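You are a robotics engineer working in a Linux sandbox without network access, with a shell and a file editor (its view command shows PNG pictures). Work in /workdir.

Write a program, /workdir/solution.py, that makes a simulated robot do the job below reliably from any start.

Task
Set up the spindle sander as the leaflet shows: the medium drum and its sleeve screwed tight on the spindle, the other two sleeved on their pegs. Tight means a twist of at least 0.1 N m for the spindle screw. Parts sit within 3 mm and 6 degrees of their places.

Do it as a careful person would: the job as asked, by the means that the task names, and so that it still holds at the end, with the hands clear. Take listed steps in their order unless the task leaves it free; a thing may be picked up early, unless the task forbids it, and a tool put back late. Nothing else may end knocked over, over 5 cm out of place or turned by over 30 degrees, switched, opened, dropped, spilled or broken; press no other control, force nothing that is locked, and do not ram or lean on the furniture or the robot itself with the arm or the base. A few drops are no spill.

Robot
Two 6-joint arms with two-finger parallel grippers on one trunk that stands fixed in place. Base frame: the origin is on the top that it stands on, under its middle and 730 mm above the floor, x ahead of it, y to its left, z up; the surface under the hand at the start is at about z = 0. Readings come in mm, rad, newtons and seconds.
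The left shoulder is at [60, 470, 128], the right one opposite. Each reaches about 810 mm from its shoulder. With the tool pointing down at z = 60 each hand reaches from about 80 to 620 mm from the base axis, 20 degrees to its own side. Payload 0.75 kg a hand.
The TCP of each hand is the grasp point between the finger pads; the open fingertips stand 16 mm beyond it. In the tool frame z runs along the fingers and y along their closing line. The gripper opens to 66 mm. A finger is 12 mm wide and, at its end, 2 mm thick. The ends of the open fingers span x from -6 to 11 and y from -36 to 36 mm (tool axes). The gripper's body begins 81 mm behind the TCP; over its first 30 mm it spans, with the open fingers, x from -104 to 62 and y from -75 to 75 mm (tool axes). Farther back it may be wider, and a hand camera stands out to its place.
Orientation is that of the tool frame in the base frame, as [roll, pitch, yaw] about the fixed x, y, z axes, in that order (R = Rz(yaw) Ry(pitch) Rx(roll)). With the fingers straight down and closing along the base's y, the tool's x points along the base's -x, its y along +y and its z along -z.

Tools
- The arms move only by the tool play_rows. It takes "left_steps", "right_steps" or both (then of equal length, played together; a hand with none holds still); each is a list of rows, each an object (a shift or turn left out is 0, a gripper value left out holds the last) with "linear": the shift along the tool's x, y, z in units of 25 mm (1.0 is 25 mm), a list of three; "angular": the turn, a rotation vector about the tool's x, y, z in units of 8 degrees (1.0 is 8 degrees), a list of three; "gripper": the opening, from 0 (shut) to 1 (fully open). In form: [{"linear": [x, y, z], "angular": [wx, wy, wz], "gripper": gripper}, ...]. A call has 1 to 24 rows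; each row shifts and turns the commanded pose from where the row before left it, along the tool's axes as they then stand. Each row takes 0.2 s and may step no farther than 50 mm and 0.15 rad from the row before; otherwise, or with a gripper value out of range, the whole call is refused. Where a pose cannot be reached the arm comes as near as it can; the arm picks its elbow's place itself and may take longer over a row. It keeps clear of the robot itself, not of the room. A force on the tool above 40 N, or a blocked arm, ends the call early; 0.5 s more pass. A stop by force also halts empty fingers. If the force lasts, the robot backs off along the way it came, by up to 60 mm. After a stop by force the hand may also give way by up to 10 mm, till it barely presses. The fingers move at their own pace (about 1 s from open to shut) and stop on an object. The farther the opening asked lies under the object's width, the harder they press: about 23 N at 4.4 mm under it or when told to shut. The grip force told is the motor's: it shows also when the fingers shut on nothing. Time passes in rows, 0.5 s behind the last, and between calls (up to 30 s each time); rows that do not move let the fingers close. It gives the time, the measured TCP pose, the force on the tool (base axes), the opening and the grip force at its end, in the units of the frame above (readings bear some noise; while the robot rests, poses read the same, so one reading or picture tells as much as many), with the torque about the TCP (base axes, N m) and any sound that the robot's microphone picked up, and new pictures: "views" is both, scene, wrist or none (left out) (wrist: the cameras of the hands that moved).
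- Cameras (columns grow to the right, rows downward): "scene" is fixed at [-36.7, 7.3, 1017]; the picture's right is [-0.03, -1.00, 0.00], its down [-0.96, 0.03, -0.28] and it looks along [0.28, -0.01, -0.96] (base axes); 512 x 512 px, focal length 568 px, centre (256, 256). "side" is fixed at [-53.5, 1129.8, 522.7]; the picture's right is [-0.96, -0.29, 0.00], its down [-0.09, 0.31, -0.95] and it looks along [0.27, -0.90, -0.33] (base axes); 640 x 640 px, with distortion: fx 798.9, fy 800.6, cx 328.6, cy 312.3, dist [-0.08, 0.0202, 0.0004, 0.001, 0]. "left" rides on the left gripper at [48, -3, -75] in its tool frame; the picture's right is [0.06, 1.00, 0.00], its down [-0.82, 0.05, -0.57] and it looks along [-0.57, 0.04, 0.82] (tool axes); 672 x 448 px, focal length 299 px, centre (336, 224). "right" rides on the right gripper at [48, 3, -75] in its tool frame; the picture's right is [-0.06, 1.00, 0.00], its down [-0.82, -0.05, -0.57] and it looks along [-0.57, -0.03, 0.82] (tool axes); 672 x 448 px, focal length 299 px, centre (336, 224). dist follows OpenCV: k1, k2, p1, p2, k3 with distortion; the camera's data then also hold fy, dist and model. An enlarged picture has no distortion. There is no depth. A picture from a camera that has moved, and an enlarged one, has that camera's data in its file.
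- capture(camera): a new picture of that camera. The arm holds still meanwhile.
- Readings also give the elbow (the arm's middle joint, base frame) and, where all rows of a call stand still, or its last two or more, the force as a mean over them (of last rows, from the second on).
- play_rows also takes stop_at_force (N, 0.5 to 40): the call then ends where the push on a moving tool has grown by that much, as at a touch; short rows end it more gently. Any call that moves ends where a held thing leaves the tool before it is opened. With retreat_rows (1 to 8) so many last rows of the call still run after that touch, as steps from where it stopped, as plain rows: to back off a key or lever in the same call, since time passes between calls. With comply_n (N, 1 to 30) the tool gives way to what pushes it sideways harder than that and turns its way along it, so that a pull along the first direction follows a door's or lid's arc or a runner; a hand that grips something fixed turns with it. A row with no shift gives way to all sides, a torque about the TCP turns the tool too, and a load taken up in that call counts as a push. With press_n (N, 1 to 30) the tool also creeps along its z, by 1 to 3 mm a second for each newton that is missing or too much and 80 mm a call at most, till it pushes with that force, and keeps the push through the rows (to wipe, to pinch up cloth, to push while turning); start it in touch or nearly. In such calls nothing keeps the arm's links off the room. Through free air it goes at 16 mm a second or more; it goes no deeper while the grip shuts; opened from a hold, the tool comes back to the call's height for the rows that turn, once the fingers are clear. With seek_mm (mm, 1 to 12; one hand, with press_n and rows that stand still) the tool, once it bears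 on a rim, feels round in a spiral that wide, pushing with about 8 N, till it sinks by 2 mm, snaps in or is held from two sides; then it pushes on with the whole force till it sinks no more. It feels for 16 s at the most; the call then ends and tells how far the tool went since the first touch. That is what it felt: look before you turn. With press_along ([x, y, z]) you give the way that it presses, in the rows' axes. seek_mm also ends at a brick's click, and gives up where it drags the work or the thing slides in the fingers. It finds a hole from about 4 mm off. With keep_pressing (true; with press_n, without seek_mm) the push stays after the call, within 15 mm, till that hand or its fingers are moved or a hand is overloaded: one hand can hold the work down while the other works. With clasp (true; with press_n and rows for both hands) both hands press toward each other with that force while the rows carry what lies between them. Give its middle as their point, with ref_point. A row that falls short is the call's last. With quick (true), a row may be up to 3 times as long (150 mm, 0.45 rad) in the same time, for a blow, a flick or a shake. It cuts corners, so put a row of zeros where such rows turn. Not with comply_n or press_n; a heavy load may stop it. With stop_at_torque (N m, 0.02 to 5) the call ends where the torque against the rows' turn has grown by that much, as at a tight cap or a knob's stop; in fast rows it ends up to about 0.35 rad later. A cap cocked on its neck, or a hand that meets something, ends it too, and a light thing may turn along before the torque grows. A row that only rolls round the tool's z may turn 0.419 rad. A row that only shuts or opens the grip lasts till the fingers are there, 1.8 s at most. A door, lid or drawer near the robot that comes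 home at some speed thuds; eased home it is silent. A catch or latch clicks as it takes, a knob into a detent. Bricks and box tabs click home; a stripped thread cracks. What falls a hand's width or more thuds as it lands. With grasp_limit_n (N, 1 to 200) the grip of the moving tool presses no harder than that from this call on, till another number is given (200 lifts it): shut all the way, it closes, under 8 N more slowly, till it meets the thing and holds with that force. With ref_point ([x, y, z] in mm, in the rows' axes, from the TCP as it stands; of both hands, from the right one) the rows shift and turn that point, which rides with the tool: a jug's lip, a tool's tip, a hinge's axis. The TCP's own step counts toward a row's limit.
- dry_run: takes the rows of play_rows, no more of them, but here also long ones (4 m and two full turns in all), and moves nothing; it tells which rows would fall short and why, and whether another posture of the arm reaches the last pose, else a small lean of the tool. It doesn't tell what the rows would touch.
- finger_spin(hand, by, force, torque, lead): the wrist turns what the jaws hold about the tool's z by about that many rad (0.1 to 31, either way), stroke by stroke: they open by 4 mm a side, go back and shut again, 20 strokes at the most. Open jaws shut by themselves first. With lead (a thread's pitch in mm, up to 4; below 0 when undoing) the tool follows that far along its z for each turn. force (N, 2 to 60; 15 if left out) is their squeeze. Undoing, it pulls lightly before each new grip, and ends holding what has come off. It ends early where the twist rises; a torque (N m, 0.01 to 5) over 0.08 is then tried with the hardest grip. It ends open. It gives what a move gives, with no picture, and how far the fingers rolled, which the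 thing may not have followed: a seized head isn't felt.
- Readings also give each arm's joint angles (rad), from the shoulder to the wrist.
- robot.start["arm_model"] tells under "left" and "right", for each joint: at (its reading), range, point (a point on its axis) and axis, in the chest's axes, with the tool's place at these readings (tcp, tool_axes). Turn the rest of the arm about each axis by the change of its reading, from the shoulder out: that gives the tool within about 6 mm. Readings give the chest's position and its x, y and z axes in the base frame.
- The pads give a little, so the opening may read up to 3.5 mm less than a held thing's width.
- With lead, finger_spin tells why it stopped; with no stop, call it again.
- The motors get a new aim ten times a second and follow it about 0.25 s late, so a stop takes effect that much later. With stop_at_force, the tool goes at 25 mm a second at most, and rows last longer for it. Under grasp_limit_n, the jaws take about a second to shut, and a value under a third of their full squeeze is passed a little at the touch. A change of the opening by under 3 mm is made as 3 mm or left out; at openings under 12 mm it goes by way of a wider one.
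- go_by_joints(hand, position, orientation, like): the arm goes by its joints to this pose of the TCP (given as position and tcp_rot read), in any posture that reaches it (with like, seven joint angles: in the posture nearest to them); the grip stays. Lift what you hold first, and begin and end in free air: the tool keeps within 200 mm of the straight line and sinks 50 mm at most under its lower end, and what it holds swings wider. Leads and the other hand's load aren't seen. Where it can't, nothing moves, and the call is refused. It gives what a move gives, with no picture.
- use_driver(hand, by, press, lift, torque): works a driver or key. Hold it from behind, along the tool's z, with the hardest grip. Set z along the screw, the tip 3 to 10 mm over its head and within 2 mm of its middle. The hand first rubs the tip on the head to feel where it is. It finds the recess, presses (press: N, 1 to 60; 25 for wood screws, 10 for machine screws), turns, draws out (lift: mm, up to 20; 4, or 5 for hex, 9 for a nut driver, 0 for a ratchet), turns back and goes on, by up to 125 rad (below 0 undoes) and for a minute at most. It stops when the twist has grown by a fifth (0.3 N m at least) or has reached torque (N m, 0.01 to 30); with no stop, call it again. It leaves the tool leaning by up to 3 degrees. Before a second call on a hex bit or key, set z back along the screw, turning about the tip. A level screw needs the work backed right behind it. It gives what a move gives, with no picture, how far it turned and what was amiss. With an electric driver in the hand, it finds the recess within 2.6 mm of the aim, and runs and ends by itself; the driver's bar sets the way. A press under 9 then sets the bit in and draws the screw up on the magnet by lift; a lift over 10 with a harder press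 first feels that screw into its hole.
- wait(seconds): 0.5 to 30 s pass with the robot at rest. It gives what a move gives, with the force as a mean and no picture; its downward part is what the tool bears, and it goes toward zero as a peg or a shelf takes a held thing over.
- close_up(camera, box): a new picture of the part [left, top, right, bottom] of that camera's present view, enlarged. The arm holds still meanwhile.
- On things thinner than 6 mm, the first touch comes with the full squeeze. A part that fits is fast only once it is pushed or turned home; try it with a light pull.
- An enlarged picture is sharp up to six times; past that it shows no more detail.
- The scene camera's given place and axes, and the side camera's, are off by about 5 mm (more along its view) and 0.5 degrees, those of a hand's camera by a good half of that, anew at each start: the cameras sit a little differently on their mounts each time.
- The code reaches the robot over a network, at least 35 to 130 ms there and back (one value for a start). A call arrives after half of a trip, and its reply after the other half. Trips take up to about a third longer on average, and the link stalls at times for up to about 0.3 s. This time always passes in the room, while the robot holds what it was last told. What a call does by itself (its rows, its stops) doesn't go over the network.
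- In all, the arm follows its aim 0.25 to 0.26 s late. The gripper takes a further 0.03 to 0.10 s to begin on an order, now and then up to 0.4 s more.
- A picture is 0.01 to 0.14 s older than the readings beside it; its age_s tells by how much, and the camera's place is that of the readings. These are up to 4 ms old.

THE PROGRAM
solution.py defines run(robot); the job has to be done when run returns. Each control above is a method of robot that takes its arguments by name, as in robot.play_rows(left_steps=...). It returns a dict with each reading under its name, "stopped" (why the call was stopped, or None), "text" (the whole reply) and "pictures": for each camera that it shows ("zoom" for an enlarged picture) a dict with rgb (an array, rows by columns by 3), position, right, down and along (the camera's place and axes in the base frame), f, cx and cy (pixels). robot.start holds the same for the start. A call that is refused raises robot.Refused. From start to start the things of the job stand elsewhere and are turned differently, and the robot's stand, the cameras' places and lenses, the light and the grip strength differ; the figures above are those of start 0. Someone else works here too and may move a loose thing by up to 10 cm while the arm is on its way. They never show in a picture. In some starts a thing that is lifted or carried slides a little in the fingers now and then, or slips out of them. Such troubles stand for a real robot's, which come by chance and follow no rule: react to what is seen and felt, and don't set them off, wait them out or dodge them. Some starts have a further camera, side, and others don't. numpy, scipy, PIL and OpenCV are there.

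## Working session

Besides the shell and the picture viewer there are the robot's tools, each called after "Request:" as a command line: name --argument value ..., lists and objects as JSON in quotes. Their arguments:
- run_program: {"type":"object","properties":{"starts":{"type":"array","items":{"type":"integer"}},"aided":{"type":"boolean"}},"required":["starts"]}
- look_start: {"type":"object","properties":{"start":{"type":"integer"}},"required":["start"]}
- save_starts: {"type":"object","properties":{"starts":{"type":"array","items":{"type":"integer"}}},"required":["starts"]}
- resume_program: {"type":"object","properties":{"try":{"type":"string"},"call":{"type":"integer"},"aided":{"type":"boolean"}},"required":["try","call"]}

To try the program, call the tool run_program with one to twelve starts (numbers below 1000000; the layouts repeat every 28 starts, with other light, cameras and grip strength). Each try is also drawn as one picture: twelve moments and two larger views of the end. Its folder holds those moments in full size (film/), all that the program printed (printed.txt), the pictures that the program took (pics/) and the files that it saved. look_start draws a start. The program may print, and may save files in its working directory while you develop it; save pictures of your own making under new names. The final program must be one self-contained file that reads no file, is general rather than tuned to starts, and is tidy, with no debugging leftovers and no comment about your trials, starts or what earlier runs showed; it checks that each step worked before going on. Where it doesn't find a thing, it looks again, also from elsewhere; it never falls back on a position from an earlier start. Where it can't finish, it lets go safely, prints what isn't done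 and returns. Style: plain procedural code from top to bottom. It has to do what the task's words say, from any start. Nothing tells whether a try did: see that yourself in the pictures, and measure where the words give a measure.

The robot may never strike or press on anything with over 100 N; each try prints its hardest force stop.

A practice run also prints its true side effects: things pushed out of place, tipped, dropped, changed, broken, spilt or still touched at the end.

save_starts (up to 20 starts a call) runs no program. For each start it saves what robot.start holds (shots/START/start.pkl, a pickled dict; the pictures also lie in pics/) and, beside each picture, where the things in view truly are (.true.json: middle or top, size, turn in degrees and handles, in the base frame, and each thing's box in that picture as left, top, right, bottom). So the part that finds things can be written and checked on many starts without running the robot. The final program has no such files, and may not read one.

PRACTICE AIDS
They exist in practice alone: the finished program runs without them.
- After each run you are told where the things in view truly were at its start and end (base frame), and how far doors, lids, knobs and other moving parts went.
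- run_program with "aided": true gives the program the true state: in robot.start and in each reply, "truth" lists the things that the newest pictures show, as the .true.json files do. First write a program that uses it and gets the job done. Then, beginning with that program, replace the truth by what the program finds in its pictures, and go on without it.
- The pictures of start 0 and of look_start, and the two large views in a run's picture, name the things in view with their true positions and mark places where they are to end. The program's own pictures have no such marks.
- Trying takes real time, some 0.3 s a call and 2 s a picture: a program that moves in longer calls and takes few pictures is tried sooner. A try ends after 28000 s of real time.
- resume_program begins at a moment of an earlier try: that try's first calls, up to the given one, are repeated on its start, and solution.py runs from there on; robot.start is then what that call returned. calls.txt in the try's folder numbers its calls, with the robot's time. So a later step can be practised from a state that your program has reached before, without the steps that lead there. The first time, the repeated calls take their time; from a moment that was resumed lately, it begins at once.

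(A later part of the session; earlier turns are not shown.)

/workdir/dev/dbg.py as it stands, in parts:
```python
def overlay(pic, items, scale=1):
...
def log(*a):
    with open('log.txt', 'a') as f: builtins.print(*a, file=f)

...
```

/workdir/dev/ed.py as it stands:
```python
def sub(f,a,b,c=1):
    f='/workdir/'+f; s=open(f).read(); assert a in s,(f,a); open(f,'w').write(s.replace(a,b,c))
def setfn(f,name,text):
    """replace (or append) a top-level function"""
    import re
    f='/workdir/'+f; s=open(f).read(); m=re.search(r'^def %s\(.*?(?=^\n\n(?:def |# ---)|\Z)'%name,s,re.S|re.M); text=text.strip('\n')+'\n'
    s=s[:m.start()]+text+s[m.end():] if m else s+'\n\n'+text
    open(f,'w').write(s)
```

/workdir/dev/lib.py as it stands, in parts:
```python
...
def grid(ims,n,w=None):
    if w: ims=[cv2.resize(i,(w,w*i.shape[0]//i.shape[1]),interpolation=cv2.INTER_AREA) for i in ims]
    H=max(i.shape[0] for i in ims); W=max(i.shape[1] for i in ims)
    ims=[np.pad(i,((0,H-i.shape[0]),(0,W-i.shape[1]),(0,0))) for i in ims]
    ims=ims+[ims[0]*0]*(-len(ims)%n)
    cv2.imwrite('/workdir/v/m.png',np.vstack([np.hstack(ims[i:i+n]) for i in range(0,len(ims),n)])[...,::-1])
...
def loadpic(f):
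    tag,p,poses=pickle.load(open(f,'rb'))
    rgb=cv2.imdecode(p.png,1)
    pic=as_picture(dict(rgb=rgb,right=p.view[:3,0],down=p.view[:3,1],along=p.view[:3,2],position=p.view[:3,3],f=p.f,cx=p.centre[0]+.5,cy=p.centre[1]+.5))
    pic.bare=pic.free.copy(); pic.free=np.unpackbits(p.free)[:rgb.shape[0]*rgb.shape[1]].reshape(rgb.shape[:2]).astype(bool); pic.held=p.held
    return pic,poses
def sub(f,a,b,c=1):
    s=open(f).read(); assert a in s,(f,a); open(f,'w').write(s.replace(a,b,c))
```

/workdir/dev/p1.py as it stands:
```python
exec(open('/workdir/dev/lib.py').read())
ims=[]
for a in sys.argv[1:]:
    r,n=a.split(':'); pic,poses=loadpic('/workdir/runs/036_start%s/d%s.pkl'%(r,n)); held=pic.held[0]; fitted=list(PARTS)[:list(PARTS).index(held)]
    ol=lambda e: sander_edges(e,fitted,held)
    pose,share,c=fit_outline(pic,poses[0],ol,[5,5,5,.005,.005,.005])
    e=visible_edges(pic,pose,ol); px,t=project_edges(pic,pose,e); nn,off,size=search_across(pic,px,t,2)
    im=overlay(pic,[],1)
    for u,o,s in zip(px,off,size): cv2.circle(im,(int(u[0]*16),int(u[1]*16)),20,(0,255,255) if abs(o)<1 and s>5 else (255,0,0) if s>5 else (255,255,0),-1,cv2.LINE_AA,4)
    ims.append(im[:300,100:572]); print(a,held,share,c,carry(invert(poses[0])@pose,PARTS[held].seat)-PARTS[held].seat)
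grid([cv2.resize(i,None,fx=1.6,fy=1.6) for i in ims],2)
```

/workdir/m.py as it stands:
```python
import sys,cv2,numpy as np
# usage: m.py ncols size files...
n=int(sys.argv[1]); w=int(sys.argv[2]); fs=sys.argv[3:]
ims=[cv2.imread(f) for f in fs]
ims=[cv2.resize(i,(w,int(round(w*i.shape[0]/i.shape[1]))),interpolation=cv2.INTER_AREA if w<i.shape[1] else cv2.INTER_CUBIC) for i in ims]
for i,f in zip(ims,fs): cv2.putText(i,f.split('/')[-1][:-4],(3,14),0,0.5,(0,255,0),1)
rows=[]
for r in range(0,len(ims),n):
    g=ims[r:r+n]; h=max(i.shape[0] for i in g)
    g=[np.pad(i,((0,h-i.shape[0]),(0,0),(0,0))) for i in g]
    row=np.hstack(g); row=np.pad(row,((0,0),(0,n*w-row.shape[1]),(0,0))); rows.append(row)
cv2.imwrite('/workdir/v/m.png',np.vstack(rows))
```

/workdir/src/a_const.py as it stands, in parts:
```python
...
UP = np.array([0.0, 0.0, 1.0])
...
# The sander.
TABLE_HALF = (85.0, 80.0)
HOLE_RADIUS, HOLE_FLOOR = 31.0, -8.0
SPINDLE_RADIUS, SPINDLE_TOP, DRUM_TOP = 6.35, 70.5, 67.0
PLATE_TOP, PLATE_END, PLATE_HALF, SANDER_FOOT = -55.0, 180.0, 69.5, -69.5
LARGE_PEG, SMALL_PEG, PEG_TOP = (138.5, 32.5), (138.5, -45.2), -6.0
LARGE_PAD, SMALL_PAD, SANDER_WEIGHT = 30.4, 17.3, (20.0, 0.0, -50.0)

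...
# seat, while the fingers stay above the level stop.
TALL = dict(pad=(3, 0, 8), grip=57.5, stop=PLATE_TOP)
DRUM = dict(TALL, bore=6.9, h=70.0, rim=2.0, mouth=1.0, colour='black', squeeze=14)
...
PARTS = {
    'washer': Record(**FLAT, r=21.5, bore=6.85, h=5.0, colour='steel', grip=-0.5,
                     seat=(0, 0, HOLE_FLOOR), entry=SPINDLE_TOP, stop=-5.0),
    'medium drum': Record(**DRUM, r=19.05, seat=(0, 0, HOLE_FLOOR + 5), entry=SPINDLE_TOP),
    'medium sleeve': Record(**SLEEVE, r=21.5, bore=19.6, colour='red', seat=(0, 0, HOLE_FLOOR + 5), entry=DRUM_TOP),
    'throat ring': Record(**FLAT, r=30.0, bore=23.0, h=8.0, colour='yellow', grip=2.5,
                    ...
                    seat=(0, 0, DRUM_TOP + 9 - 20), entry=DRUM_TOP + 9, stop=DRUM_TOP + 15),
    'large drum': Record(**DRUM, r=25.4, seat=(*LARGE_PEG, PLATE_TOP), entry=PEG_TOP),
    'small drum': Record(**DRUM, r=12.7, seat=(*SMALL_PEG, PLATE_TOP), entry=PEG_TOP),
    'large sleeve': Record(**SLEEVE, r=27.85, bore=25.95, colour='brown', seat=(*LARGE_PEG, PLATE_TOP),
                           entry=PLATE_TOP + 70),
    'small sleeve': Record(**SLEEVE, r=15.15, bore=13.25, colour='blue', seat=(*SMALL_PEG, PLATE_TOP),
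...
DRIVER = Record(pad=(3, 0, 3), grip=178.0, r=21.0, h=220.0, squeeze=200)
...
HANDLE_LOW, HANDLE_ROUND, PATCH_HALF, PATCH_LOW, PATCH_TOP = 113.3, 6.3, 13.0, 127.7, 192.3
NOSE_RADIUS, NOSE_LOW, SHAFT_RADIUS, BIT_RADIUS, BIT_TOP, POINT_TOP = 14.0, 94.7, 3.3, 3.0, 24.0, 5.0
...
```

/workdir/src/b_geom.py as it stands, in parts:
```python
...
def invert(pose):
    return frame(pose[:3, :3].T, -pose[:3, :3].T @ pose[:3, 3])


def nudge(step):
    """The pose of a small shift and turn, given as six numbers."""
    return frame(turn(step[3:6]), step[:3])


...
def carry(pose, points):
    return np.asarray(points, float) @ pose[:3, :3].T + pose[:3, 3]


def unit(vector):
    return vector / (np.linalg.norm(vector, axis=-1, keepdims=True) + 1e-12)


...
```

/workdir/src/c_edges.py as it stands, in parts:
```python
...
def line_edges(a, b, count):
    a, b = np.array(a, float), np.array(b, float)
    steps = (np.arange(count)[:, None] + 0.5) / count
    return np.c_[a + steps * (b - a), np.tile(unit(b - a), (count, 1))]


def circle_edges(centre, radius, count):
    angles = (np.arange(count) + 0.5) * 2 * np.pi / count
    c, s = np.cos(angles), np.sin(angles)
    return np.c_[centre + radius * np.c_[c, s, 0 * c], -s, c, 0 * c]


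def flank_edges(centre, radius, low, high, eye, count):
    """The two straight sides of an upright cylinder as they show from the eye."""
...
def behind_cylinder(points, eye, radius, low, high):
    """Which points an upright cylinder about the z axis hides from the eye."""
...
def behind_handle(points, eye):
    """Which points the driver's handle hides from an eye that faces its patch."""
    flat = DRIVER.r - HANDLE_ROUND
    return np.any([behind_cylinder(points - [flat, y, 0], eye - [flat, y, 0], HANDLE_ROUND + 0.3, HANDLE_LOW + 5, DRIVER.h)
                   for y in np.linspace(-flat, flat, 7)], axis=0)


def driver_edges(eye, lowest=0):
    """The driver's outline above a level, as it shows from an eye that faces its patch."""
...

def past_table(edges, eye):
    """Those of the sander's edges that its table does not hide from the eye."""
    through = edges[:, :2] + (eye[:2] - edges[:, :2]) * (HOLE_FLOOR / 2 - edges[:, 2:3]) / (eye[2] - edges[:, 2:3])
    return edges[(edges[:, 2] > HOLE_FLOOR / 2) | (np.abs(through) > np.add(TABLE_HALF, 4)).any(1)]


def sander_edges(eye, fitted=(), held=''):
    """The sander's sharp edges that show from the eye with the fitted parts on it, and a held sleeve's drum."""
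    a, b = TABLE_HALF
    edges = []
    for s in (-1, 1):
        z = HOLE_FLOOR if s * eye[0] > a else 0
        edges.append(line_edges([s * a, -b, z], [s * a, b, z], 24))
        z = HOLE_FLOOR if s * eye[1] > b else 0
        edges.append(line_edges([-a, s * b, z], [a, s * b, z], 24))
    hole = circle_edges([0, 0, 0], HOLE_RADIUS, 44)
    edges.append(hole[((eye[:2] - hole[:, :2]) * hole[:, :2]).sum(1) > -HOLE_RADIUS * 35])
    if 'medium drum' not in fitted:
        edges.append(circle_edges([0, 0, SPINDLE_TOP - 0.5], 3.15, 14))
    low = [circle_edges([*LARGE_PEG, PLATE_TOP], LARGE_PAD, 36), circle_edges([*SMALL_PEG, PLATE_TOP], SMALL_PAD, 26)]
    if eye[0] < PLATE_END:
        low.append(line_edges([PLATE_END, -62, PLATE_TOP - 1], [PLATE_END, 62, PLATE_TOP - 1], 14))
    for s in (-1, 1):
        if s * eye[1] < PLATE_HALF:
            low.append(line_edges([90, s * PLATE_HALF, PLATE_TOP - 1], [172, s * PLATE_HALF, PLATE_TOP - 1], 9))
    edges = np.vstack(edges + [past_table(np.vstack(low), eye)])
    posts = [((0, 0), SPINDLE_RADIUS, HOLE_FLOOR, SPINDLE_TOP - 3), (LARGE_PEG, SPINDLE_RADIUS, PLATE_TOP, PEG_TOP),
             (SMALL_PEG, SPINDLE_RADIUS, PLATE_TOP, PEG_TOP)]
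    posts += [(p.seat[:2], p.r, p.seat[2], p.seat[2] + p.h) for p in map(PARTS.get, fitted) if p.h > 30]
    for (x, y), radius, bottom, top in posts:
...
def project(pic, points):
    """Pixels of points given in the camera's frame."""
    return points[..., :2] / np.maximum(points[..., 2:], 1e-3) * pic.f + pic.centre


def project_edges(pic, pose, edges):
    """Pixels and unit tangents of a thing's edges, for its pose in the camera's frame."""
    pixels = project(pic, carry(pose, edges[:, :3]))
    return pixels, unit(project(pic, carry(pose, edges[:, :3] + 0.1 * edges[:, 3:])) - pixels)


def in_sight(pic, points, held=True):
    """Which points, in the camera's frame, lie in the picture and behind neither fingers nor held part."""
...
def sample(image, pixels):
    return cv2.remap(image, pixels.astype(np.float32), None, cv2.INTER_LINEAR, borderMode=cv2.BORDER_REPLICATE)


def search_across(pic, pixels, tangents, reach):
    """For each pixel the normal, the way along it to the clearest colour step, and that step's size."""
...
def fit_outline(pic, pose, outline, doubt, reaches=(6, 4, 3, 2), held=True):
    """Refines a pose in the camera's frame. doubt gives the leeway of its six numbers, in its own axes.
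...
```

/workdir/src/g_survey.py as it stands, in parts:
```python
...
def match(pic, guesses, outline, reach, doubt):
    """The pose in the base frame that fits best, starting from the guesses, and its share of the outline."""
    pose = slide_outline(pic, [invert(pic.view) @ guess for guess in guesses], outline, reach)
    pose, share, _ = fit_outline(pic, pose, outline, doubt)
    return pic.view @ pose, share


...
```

View /workdir/v/m.png

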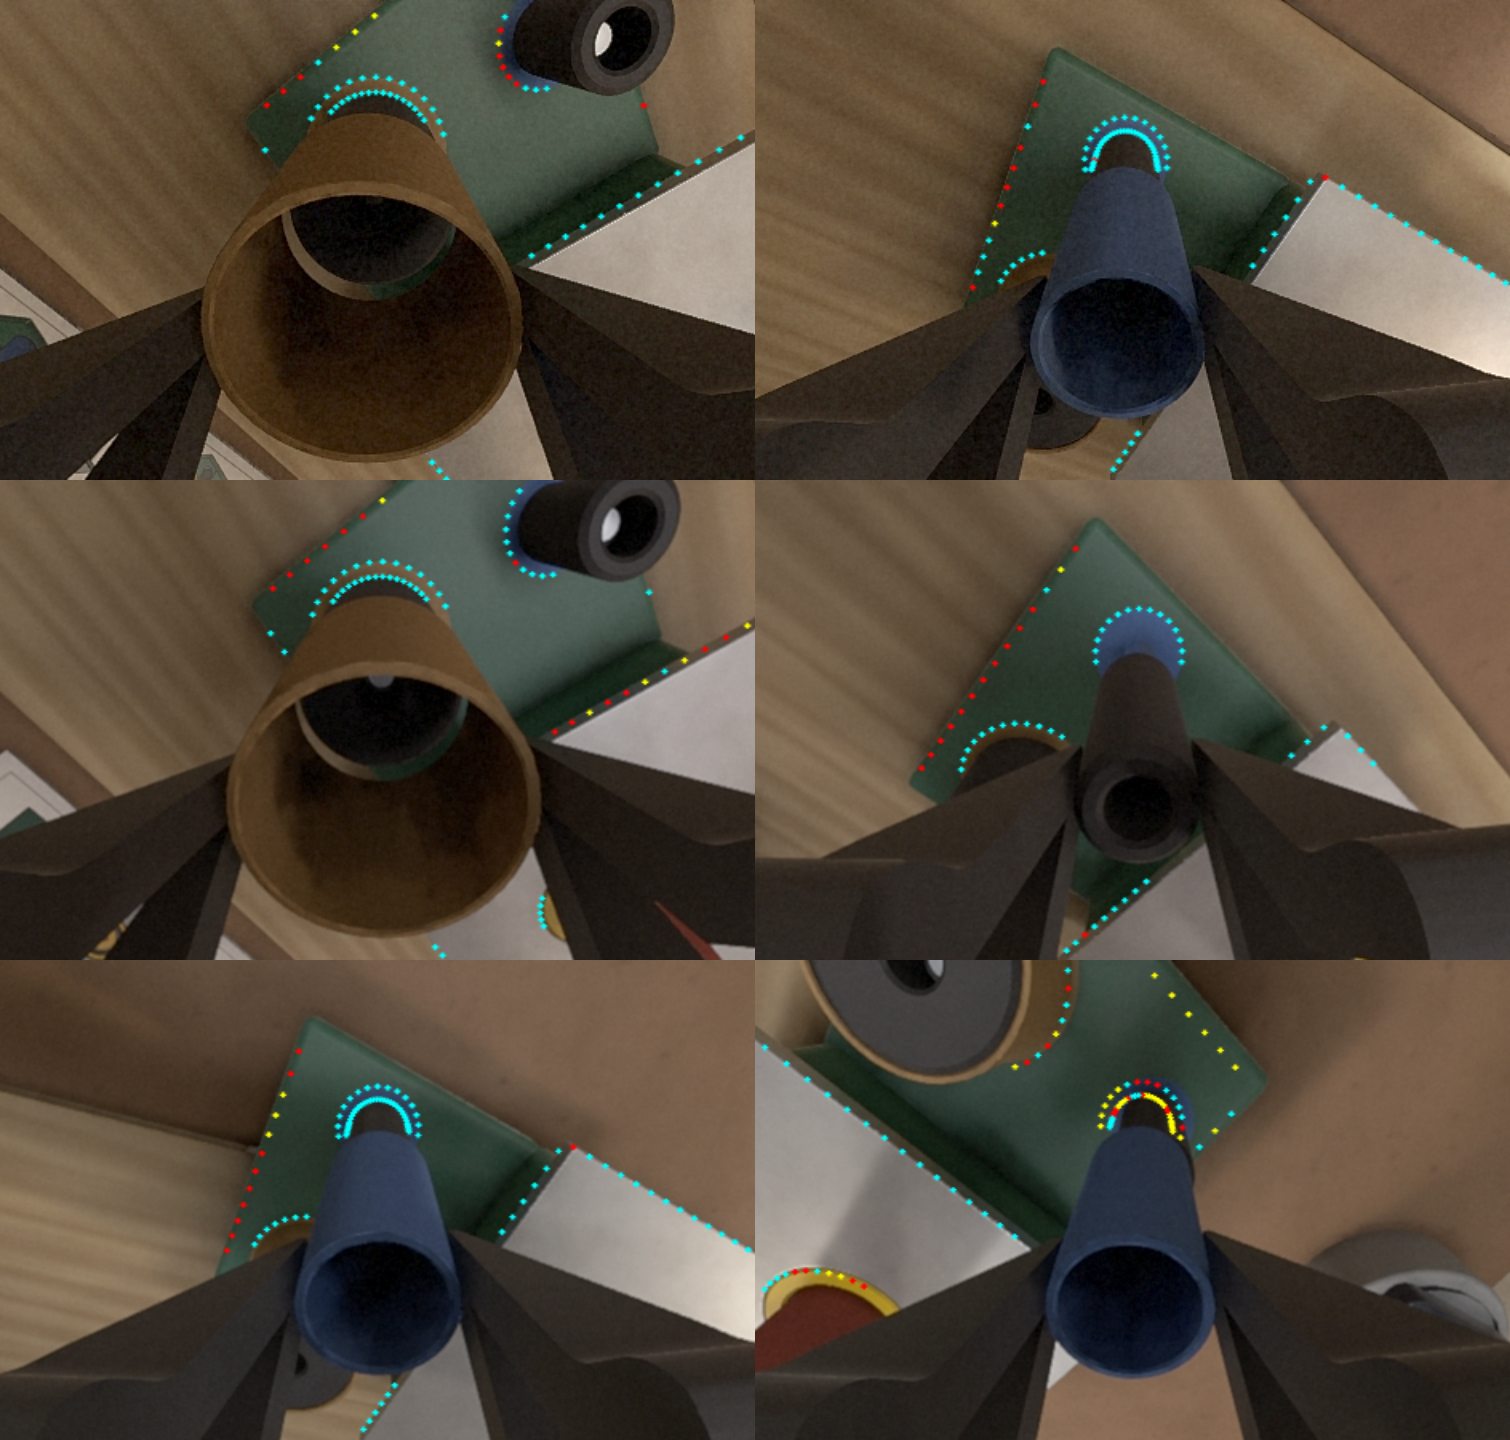

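```bash
cd /workdir && cat > dev/p2.py <<'E'
exec(open('/workdir/dev/lib.py').read())
import re
G=[]
for d in sorted(glob.glob('/workdir/runs/036*')+glob.glob('/workdir/runs/035_start56')):
    t=open(d+'/log.txt').read(); fitted=[]
    for line in t.split('\n'):
        if line.startswith('dump') and ' '.join(line.split()[1:-2]) in PARTS: fitted.append(' '.join(line.split()[1:-2]))
        m=re.match(r'  sander (\d+) (\S+) (\d+)',line)
        if m and float(m[2])>.74 and (len(fitted) in (0,1,6,7) ) and (int(m[1])%2 or not fitted): G.append((d+'/d%03d.pkl'%int(m[1]),list(fitted)))
print(len(G))
names='endx endz syp szp sym szm Lx Ly Lz Lr Sx Sy Sz Sr tz ta tb hr'.split()
def basis(e):
    B=np.zeros((len(e),3,len(names))); x,y,z=e[:,:3].T
    end=(z<-55.5)&(x>178); sp=(z<-55.5)&~end&(y>0); sm=(z<-55.5)&~end&(y<0); L=(z<-50)&(z>-55.5)&(y>-5); S=(z<-50)&(z>-55.5)&(y<-5)
    B[end,0,0]=1;B[end,2,1]=1;B[sp,1,2]=1;B[sp,2,3]=1;B[sm,1,4]=-1;B[sm,2,5]=1
    for k,m,c in ((6,L,LARGE_PEG),(10,S,SMALL_PEG)):
        B[m,0,k]=1;B[m,1,k+1]=1;B[m,2,k+2]=1;B[m,:2,k+3]=unit(e[m,:2]-c)
    B[z==HOLE_FLOOR,2,14]=1; B[(z>-9)&(abs(x)==85),0,15]=np.sign(x[(z>-9)&(abs(x)==85)])*0; h=(z==0)&(np.hypot(x,y)<32); B[h,:2,17]=unit(e[h,:2])
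    return B
P=np.zeros(len(names)); data=[(loadpic(f),fit) for f,fit in G[::1]] if len(G)<60 else None
poses={}
for it in range(3):
    H=np.eye(len(names))*.3; g=-.3*P; sh=[]
    for f,fit in G:
        pic,ps=loadpic(f)
        def ol(eye):
            e=sander_edges(eye,fit); ol.B=basis(e); e=e.copy(); e[:,:3]+=ol.B@P; return e
        pose,s,c=fit_outline(pic,poses.get(f,ps[0]),ol,[5,5,5,.01,.01,.01],(3,2)); poses[f]=pose; sh.append(s)
        e=ol(invert(pose)[:3,3]); ok=in_sight(pic,carry(pose,e[:,:3])); e,B=e[ok],ol.B[ok]
        px,t=project_edges(pic,pose,e); n,off,size=search_across(pic,px,t,3); w=np.clip((size-3)/12,0,1)/(1+(off/1.5)**2)**2
        p=carry(pose,e[:,:3]); dp=p[:,2:]; sl=np.c_[n,-(p[:,:2]*n).sum(1)/dp[:,0]]*pic.f/dp@pose[:3,:3]
        J=np.c_[sl,np.cross(e[:,:3],sl)]; K=np.einsum('ni,nik->nk',sl,B)
        A=J.T@(w[:,None]*J)+np.diag(1/np.square([5,5,5,.01,.01,.01])); C=J.T@(w[:,None]*K)
        H+=K.T@(w[:,None]*K)-C.T@np.linalg.solve(A,C); g+=K.T@(w*off)-C.T@np.linalg.solve(A,J.T@(w*off))
    P=P+np.linalg.solve(H,g); print(round(np.mean(sh),3),' '.join('%s %.2f'%a for a in zip(names,P)))
E
python3 dev/p2.py
```

```text
199
0.937 endx -0.36 endz 0.83 syp -0.16 szp 0.27 sym 0.65 szm -0.96 Lx -0.32 Ly -0.22 Lz 0.40 Lr -0.11 Sx -0.35 Sy -0.20 Sz 0.50 Sr -0.09 tz 1.14 ta 0.00 tb 0.00 hr 0.01
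0.935 endx -0.35 endz 0.86 syp 0.09 szp -0.29 sym 0.76 szm -1.00 Lx -0.42 Ly -0.32 Lz 0.57 Lr -0.14 Sx -0.49 Sy -0.24 Sz 0.69 Sr -0.10 tz 2.12 ta 0.00 tb 0.00 hr 0.01
0.938 endx -0.17 endz 0.63 syp 0.42 szp -0.98 sym 0.77 szm -0.96 Lx -0.49 Ly -0.36 Lz 0.67 Lr -0.16 Sx -0.57 Sy -0.23 Sz 0.79 Sr -0.11 tz 3.60 ta 0.00 tb 0.00 hr 0.01
```

```bash
cd /workdir && python3 - <<'E'
exec(open('/workdir/dev/ed.py').read())
sub('src/c_edges.py','''    edges = []
    for s in (-1, 1):
        z = HOLE_FLOOR if s * eye[0] > a else 0
        edges.append(line_edges([s * a, -b, z], [s * a, b, z], 24))
        z = HOLE_FLOOR if s * eye[1] > b else 0
        edges.append(line_edges([-a, s * b, z], [a, s * b, z], 24))
''','''    edges = []
    for s in (-1, 1):
        edges += [line_edges([s * a, -b, z], [s * a, b, z], 24) for z in table_levels((s * eye[0] - a) / eye[2])]
        edges += [line_edges([-a, s * b, z], [a, s * b, z], 24) for z in table_levels((s * eye[1] - b) / eye[2])]
''')
sub('src/c_edges.py','''def past_table(''','''def table_levels(slant):
    """The levels at which a side of the table shows an edge when seen at that slant from outside."""
    return [0, TABLE_UNDER] if slant > 0.25 else [0]


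def past_table(''')
sub('src/a_const.py','TABLE_HALF = (85.0, 80.0)','TABLE_HALF, TABLE_UNDER = (85.0, 80.0), -8.0')
E
sed -i 's/for it in range(3)/for it in range(4)/' dev/p2.py; python3 dev/p2.py; python3 dev/p1.py 89:127 87:196 93:148 93:137;  python3 - <<'E'
exec(open('/workdir/dev/lib.py').read())
ims=[]
for r,n,held in (('89','127','large sleeve'),('87','196','small sleeve'),('93','148','large sleeve'),('87','180','small sleeve')):
    pic,poses=loadpic('/workdir/runs/036_start%s/d%s.pkl'%(r,n)); pose=poses[0]
    # profile across the table's peg-side edge, in mm of z
    zs=np.arange(-14,6,.5); ys=np.linspace(-75,75,60); P=np.array([[(85,y,z) for z in zs] for y in ys]); c=carry(pose,P.reshape(-1,3)); ok=in_sight(pic,c).reshape(60,-1).all(1)
    prof=sample(pic.image,project(pic,c).reshape(60,-1,2))[ok].mean(0); print(r,n,ok.sum(),invert(pose)[:3,3].round(),' '.join('%g:%d'%(z,v) for z,v in zip(zs[1:-1],np.linalg.norm(prof[2:]-prof[:-2],axis=1)) if v>3))
E
```

```text
199
0.928 endx -0.77 endz 1.27 syp -0.41 szp 0.82 sym 0.55 szm -0.67 Lx -0.65 Ly -0.32 Lz 0.85 Lr -0.16 Sx -0.66 Sy -0.10 Sz 0.92 Sr -0.13 tz 0.74 ta 0.00 tb 0.00 hr -0.04
0.937 endx -0.79 endz 1.34 syp -0.28 szp 0.58 sym 0.64 szm -0.67 Lx -0.83 Ly -0.41 Lz 1.13 Lr -0.21 Sx -0.87 Sy -0.10 Sz 1.21 Sr -0.16 tz 0.83 ta 0.00 tb 0.00 hr -0.05
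0.942 endx -0.48 endz 0.96 syp 0.08 szp -0.13 sym 0.64 szm -0.62 Lx -0.87 Ly -0.43 Lz 1.21 Lr -0.22 Sx -0.92 Sy -0.10 Sz 1.30 Sr -0.17 tz 0.83 ta 0.00 tb 0.00 hr -0.05
0.951 endx -0.07 endz 0.42 syp 0.38 szp -0.71 sym 0.63 szm -0.60 Lx -0.89 Ly -0.44 Lz 1.25 Lr -0.23 Sx -0.94 Sy -0.09 Sz 1.32 Sr -0.17 tz 0.80 ta 0.00 tb 0.00 hr -0.05
89:127 large sleeve 0.8333333333333334 85 [ 0.07  0.31 -0.96]
87:196 small sleeve 0.4580152671755725 60 [-0.02  0.06 -0.07]
93:148 large sleeve 0.7757009345794392 83 [ 0.17  0.33 -1.51]
93:137 small drum 0.8387096774193549 78 [-0.    0.08 -0.49]
89 127 28 [175.   5. 162.] -11.5:3 -11:6 -10.5:10 -10:12 -9.5:11 -9:9 -8.5:5 -4:8 -3.5:29 -3:66 -2.5:108 -2:138 -1.5:138 -1:93 -0.5:33 0:5 0.5:15 1:11 1.5:4
87 196 42 [176. -15. 158.] -11:4 -10.5:10 -10:20 -9.5:35 -9:51 -8.5:65 -8:71 -7.5:66 -7:50 -6.5:31 -6:12 -5:4 -4.5:4 -4:3
93 148 25 [177.   8. 162.] -13:3 -12.5:5 -12:7 -11.5:9 -11:10 -10.5:9 -10:7 -9.5:5 -6:3 -5.5:12 -5:28 -4.5:53 -4:81 -3.5:103 -3:112 -2.5:101 -2:76 -1.5:44 -1:15 0:8 0.5:7 1:5 1.5:3
87 180 23 [159. -89. 160.] -9.5:3 -9:3 -8.5:4 -8:4 -7.5:5 -7:5 -6.5:4 -6:4 -5.5:3 -3.5:4 -3:8 -2.5:14 -2:21 -1.5:29 -1:38 -0.5:42 0:41 0.5:36 1:27 1.5:19 2:10
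```

```bash
cd /workdir && python3 - <<'E'
exec(open('/workdir/dev/ed.py').read())
sub('src/a_const.py','(85.0, 80.0), -8.0','(85.0, 80.0), -7.2')
sub('src/a_const.py','PLATE_TOP, PLATE_END, PLATE_HALF, SANDER_FOOT = -55.0, 180.0, 69.5, -69.5','PLATE_TOP, PLATE_END, PLATE_HALF, PAD_TOP, SANDER_FOOT = -55.0, 180.0, 70.0, -53.8, -69.5')
sub('src/a_const.py','(138.5, 32.5), (138.5, -45.2), -6.0','(137.6, 32.05), (137.6, -45.3), -5.0')
sub('src/a_const.py','= 30.4, 17.3,','= 30.2, 17.15,')
s=open('src/a_const.py').read()
s=s.replace('_PEG, PLATE_TOP)','_PEG, PAD_TOP)').replace('entry=PLATE_TOP + 70','entry=PAD_TOP + 70').replace('stop=PLATE_TOP','stop=PAD_TOP')
open('src/a_const.py','w').write(s)
sub('src/c_edges.py','low = [circle_edges([*LARGE_PEG, PLATE_TOP], LARGE_PAD, 36), circle_edges([*SMALL_PEG, PLATE_TOP], SMALL_PAD, 26)]','low = [circle_edges([*LARGE_PEG, PAD_TOP], LARGE_PAD, 36), circle_edges([*SMALL_PEG, PAD_TOP], SMALL_PAD, 26)]')
sub('dev/p2.py','z==HOLE_FLOOR','z==TABLE_UNDER'); sub('dev/p2.py','range(4)','range(7)')
E
python3 dev/p2.py | tail -3
```

```text
0.954 endx 0.43 endz -0.26 syp 0.05 szp -1.02 sym 0.14 szm -0.59 Lx 0.01 Ly -0.00 Lz 0.06 Lr -0.04 Sx -0.04 Sy 0.01 Sz 0.14 Sr -0.03 tz -0.03 ta 0.00 tb 0.00 hr -0.05
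0.954 endx 0.43 endz -0.26 syp 0.04 szp -1.01 sym 0.14 szm -0.60 Lx 0.00 Ly -0.00 Lz 0.06 Lr -0.04 Sx -0.04 Sy 0.01 Sz 0.14 Sr -0.03 tz -0.04 ta 0.00 tb 0.00 hr -0.05
0.954 endx 0.43 endz -0.26 syp 0.04 szp -1.01 sym 0.14 szm -0.60 Lx 0.01 Ly -0.00 Lz 0.06 Lr -0.04 Sx -0.04 Sy 0.01 Sz 0.14 Sr -0.03 tz -0.04 ta 0.00 tb 0.00 hr -0.05
```

```bash
cd /workdir && grep -h STOP runs/036_start87/log.txt runs/035*/log.txt | cut -d: -f2- | sort | uniq -c | cut -c1-420; python3 - <<'E'
exec(open('/workdir/dev/ed.py').read())
sub('src/a_const.py','-55.0, 180.0, 70.0','-55.0, 180.5, 70.0')
s=open('src/c_edges.py').read().replace('PLATE_TOP - 1]','PLATE_TOP - 1.5]'); open('src/c_edges.py','w').write(s)
E
python3 m.py 2 760 runs/036_start90/film/$(ls runs/036_start90/film | grep -i scene | tail -1) runs/036_start90/d11{6,7,9}_driver.jpg; ls runs/036_start90/film | head -30 | tr '\n' ' '
```

```text
      2  the arm was blocked; the commanded pose is now the measured one
      1  the force on the tool changed by as much as was asked; the commanded pose now lies on the row's line, as far along as the tool got
     45  the force on the tool passed its limit at 40 N (the readings are from after the stop); the commanded pose is now the measured one
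      1  the force on the tool passed its limit at 41 N (the readings are from after the stop); the commanded pose is now the measured one
      5  the force on the tool passed its limit at 42 N (the readings are from after the stop); the commanded pose is now the measured one
      7  the force on the tool passed its limit at 43 N (the readings are from after the stop); the commanded pose is now the measured one
      3  the force on the tool passed its limit at 44 N (the readings are from after the stop); the commanded pose is now the measured one
      1  the force on the tool passed its limit at 45 N (the readings are from after the stop); the commanded pose is now the measured one
      7  the force on the tool passed its limit at 46 N (the readings are from after the stop); the commanded pose is now the measured one
      1  the force on the tool passed its limit at 47 N (the readings are from after the stop); the commanded pose is now the measured one
      1  the force on the tool passed its limit at 48 N (the readings are from after the stop); the commanded pose is now the measured one
      1  the force on the tool passed its limit at 49 N (the readings are from after the stop); the commanded pose is now the measured one
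      2  the force on the tool passed its limit at 52 N (the readings are from after the stop); the commanded pose is now the measured one
      2  the force on the tool passed its limit at 55 N (the readings are from after the stop); the commanded pose is now the measured one
      3  the force on the tool passed its limit at 56 N (the readings are from after the stop); the commanded pose is now the measured one
      1  the force on the tool passed its limit at 57 N (the readings are from after the stop); the commanded pose is now the measured one
      1  the force on the tool passed its limit at 58 N (the readings are from after the stop); the commanded pose is now the measured one
      2  the force on the tool passed its limit at 59 N (the readings are from after the stop); the commanded pose is now the measured one
      4  the force on the tool passed its limit at 60 N (the readings are from after the stop); the commanded pose is now the measured one
      2  the force on the tool passed its limit at 61 N (the readings are from after the stop); the commanded pose is now the measured one
      1  the force on the tool passed its limit at 62 N (the readings are from after the stop); the commanded pose is now the measured one
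      1  the force on the tool passed its limit at 65 N (the readings are from after the stop); the commanded pose is now the measured one
      4  the held thing left the tool; the commanded pose is now the measured one
00_0s.png 01_39s.png 02_67s.png 03_107s.png 04_134s.png 05_174s.png 06_221s.png 07_281s.png 08_349s.png 09_456s.png 10_570s.png 11_682s.png Traceback (most recent call last):
  File "/workdir/m.py", line 5, in <module>
    ims=[cv2.resize(i,(w,int(round(w*i.shape[0]/i.shape[1]))),interpolation=cv2.INTER_AREA if w<i.shape[1] else cv2.INTER_CUBIC) for i in ims]
                                     ^^^^^^^
AttributeError: 'NoneType' object has no attribute 'shape'
```

View /workdir/v/m.png

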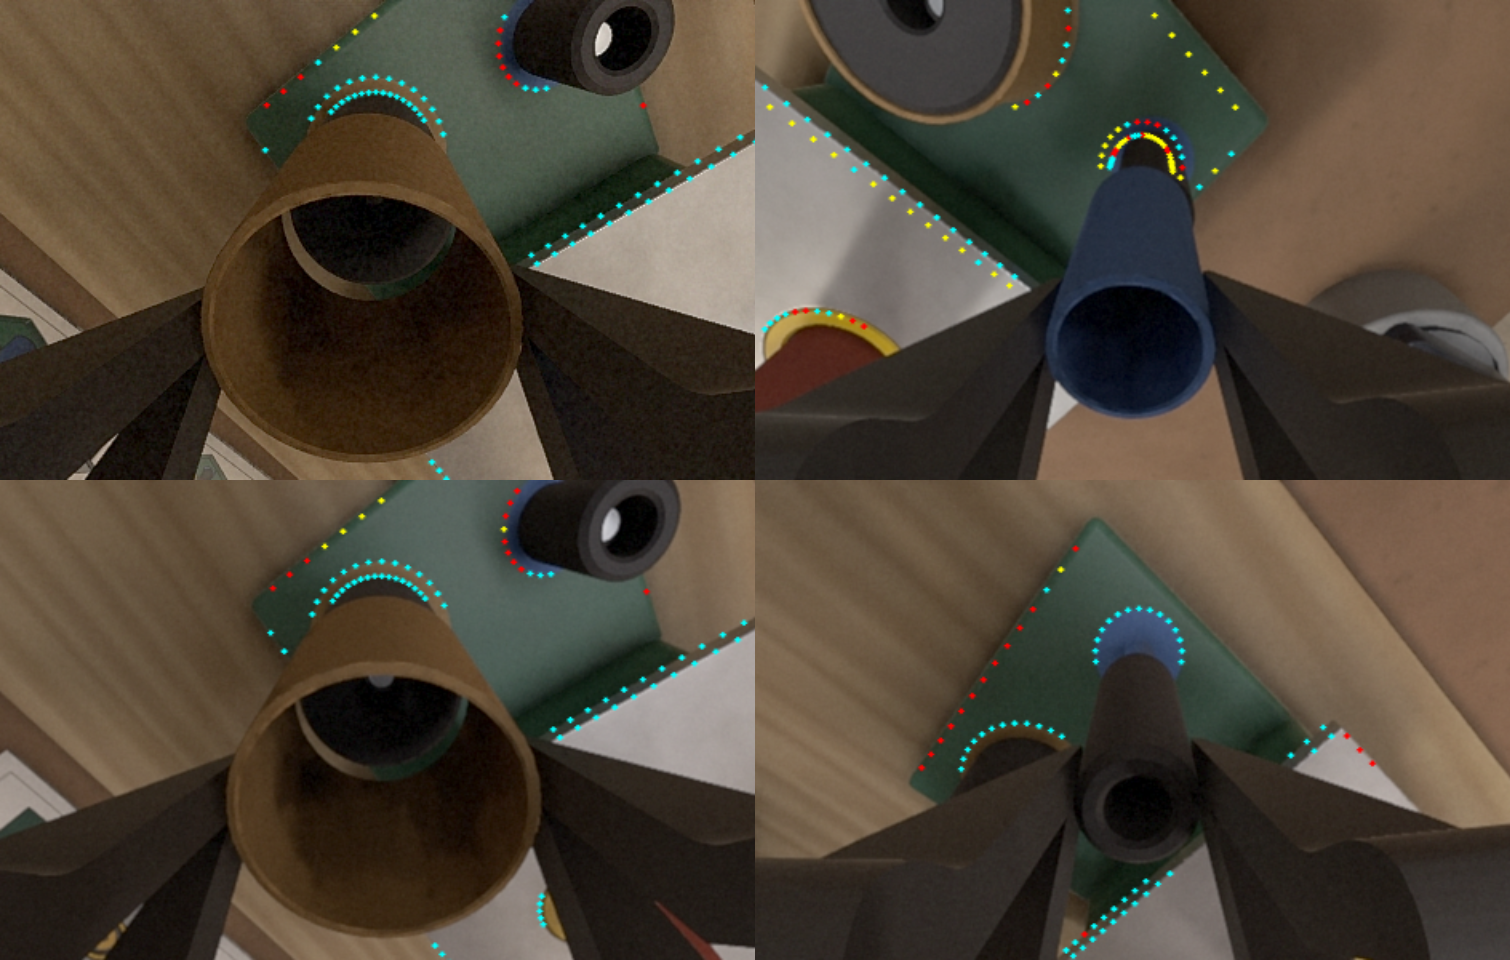

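```bash
cd /workdir && python3 m.py 2 600 runs/036_start90/film/11_682s.png runs/036_start90/d11{6,8,9}_driver.jpg
```

```text
(no output)
```

View /workdir/v/m.png

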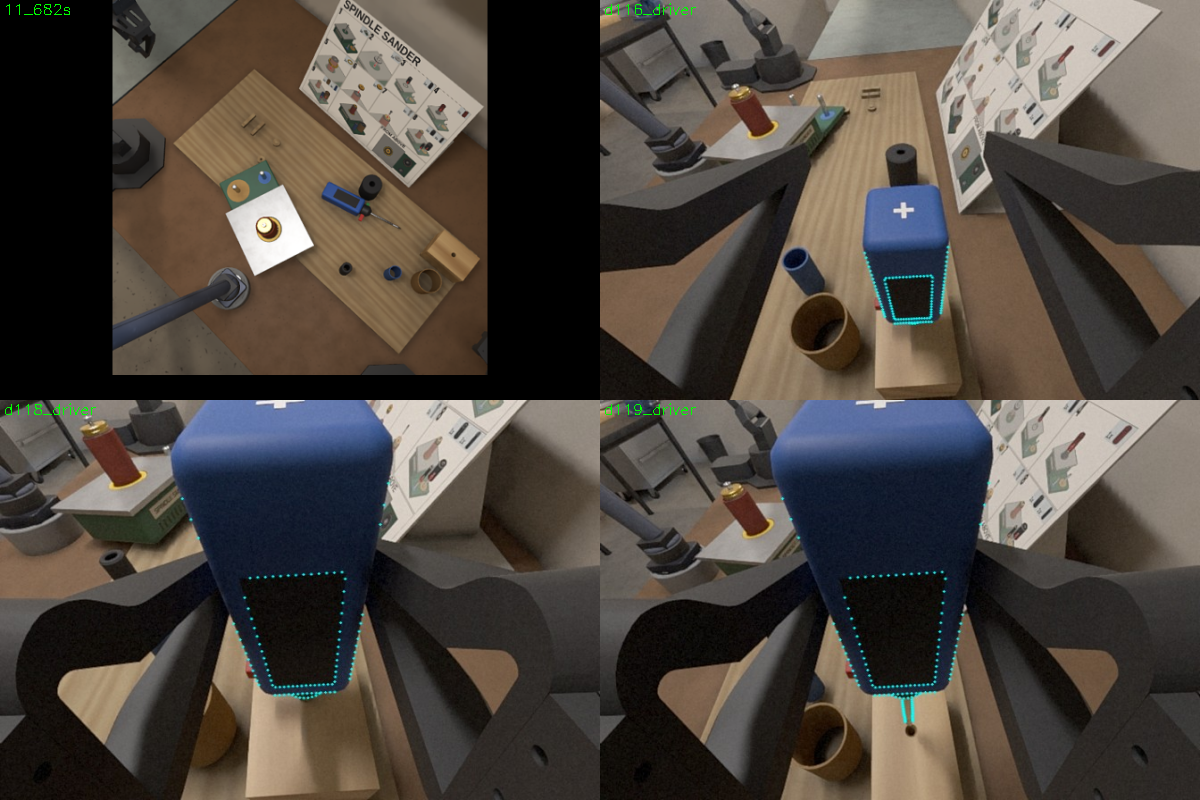

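```bash
cd /workdir && python3 - <<'E'
exec(open('/workdir/dev/ed.py').read())
setfn('src/c_edges.py','driver_edges','''def driver_edges(eye, lowest=0, patched=True):
    """The driver's outline above a level, as it shows from an eye on its x side, which may bear a patch."""
    flat, low, high = DRIVER.r - HANDLE_ROUND, HANDLE_LOW + HANDLE_ROUND, DRIVER.h - HANDLE_ROUND
    sides = np.vstack([flank_edges((x, y), HANDLE_ROUND, low, high, eye, 20) for x in (-flat, flat) for y in (-flat, flat)])
    bearing = (sides[:, 1] - eye[1]) / (eye[0] - sides[:, 0])
    edges = [sides[(bearing > bearing.max() - 1e-9) | (bearing < bearing.min() + 1e-9)]]
    for z, outward in ((low, -1), (high, 1)):
        corner = np.array([flat if outward * (eye[2] - z) < HANDLE_ROUND else -flat, 0, z])
        ray = unit((eye - corner) * [1, 0, 1])
        end = corner + outward * HANDLE_ROUND * np.array([-ray[2], 0, ray[0]])
        edges.append(line_edges(end - [0, flat, 0], end + [0, flat, 0], 14))
    if patched:
        patch = [(DRIVER.r + 0.3, side * PATCH_HALF, z)
                 for side, z in ((-1, PATCH_LOW), (1, PATCH_LOW), (1, PATCH_TOP), (-1, PATCH_TOP))]
        edges += [line_edges(a, b, 14) for a, b in zip(patch, np.roll(patch, 1, 0))]
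    rims = np.vstack([circle_edges([0, 0, NOSE_LOW], NOSE_RADIUS, 40), circle_edges([0, 0, POINT_TOP], BIT_RADIUS, 20)])
    shaft = np.vstack([flank_edges((0, 0), SHAFT_RADIUS, BIT_TOP, NOSE_LOW, eye, 24),
                       flank_edges((0, 0), BIT_RADIUS, POINT_TOP + 2, BIT_TOP, eye, 6)])
    shaft = shaft[~behind_cylinder(shaft[:, :3], eye, NOSE_RADIUS + 0.5, NOSE_LOW, low)]
    below = np.vstack([rims[rims[:, 0] > 0], shaft])
    return np.vstack([*edges, below[(below[:, 2] > lowest) & ~behind_handle(below[:, :3], eye)]])
''')
E
cat > dev/p3.py <<'E'
exec(open('/workdir/dev/lib.py').read())
mid=DRIVER.grip*UP; ims=[]; rng=np.random.default_rng(0)
for r in ('86','87','89','91','93'):
    fs=sorted(glob.glob('/workdir/runs/036_start%s/d*_driver.jpg'%r))
    o=[]
    for f in fs[4:9:2]:
        pic,ps=loadpic(f.replace('_driver.jpg','.pkl')); res=[]
        for patched in (True,False):
            ol=lambda e: driver_edges(e+mid,0,patched)-np.r_[mid,0,0,0]
            p,s,_=fit_outline(pic,ps[0]@nudge([.7,0,-1.5,0,.008,0]),ol,[3,3,3,.03,.04,.04],(8,6,4,3,2),False); res.append((s,carry(invert(ps[0])@p,-mid)+mid))
        o.append('%.2f%s %.2f%s'%(res[0][0],res[0][1].round(1),res[1][0],res[1][1].round(1)))
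    ims.append(overlay(pic,[(p,ol,False)],3)[860:1180,820:1220])
    print(r,*o,sep=' | ')
grid(ims[:4],4)
E
python3 dev/p3.py
```

```text
86 | 0.94[-0. -0.  0.] 0.90[-0.2 -0.  -0.3] | 0.93[-0.  0.  0.] 0.96[-1.3 -0.  -1. ] | 0.97[-0.3 -0.   0.1] 0.80[-1.3 -0.  -2.7]
87 | 0.81[-1.5  0.  -1.6] 0.78[-1.3  0.1 -1.5] | 0.82[-1.7 -0.  -1.6] 0.83[-1.5  0.  -1.5] | 0.79[-0.8  0.1 -1.6] 0.81[-0.8  0.2 -1.5]
89 | 0.73[-2.4 -0.1 -2.4] 0.69[-1.8 -0.1 -2.4] | 0.75[-1.6 -0.2 -2.5] 0.80[-1.2 -0.1 -2.4] | 0.76[-1.9  0.1 -2.6] 0.80[-1.5  0.  -2.6]
91 | 0.95[-0.1 -0.   0. ] 0.84[-0.8  0.  -1.2] | 0.97[-0.1 -0.   0. ] 0.89[-1.1  0.  -1.4] | 0.93[-0.3  0.  -0. ] 0.88[-1.6  0.1 -1.7]
93 | 0.91[-0.1 -0.  -0. ] 0.87[-0.9  0.1 -1.2] | 0.86[ 0.  0. -0.] 0.80[-1.3  0.1 -1.2] | 0.81[-2.2  0.1 -2. ] 0.77[-1.5  0.1 -2. ]
```

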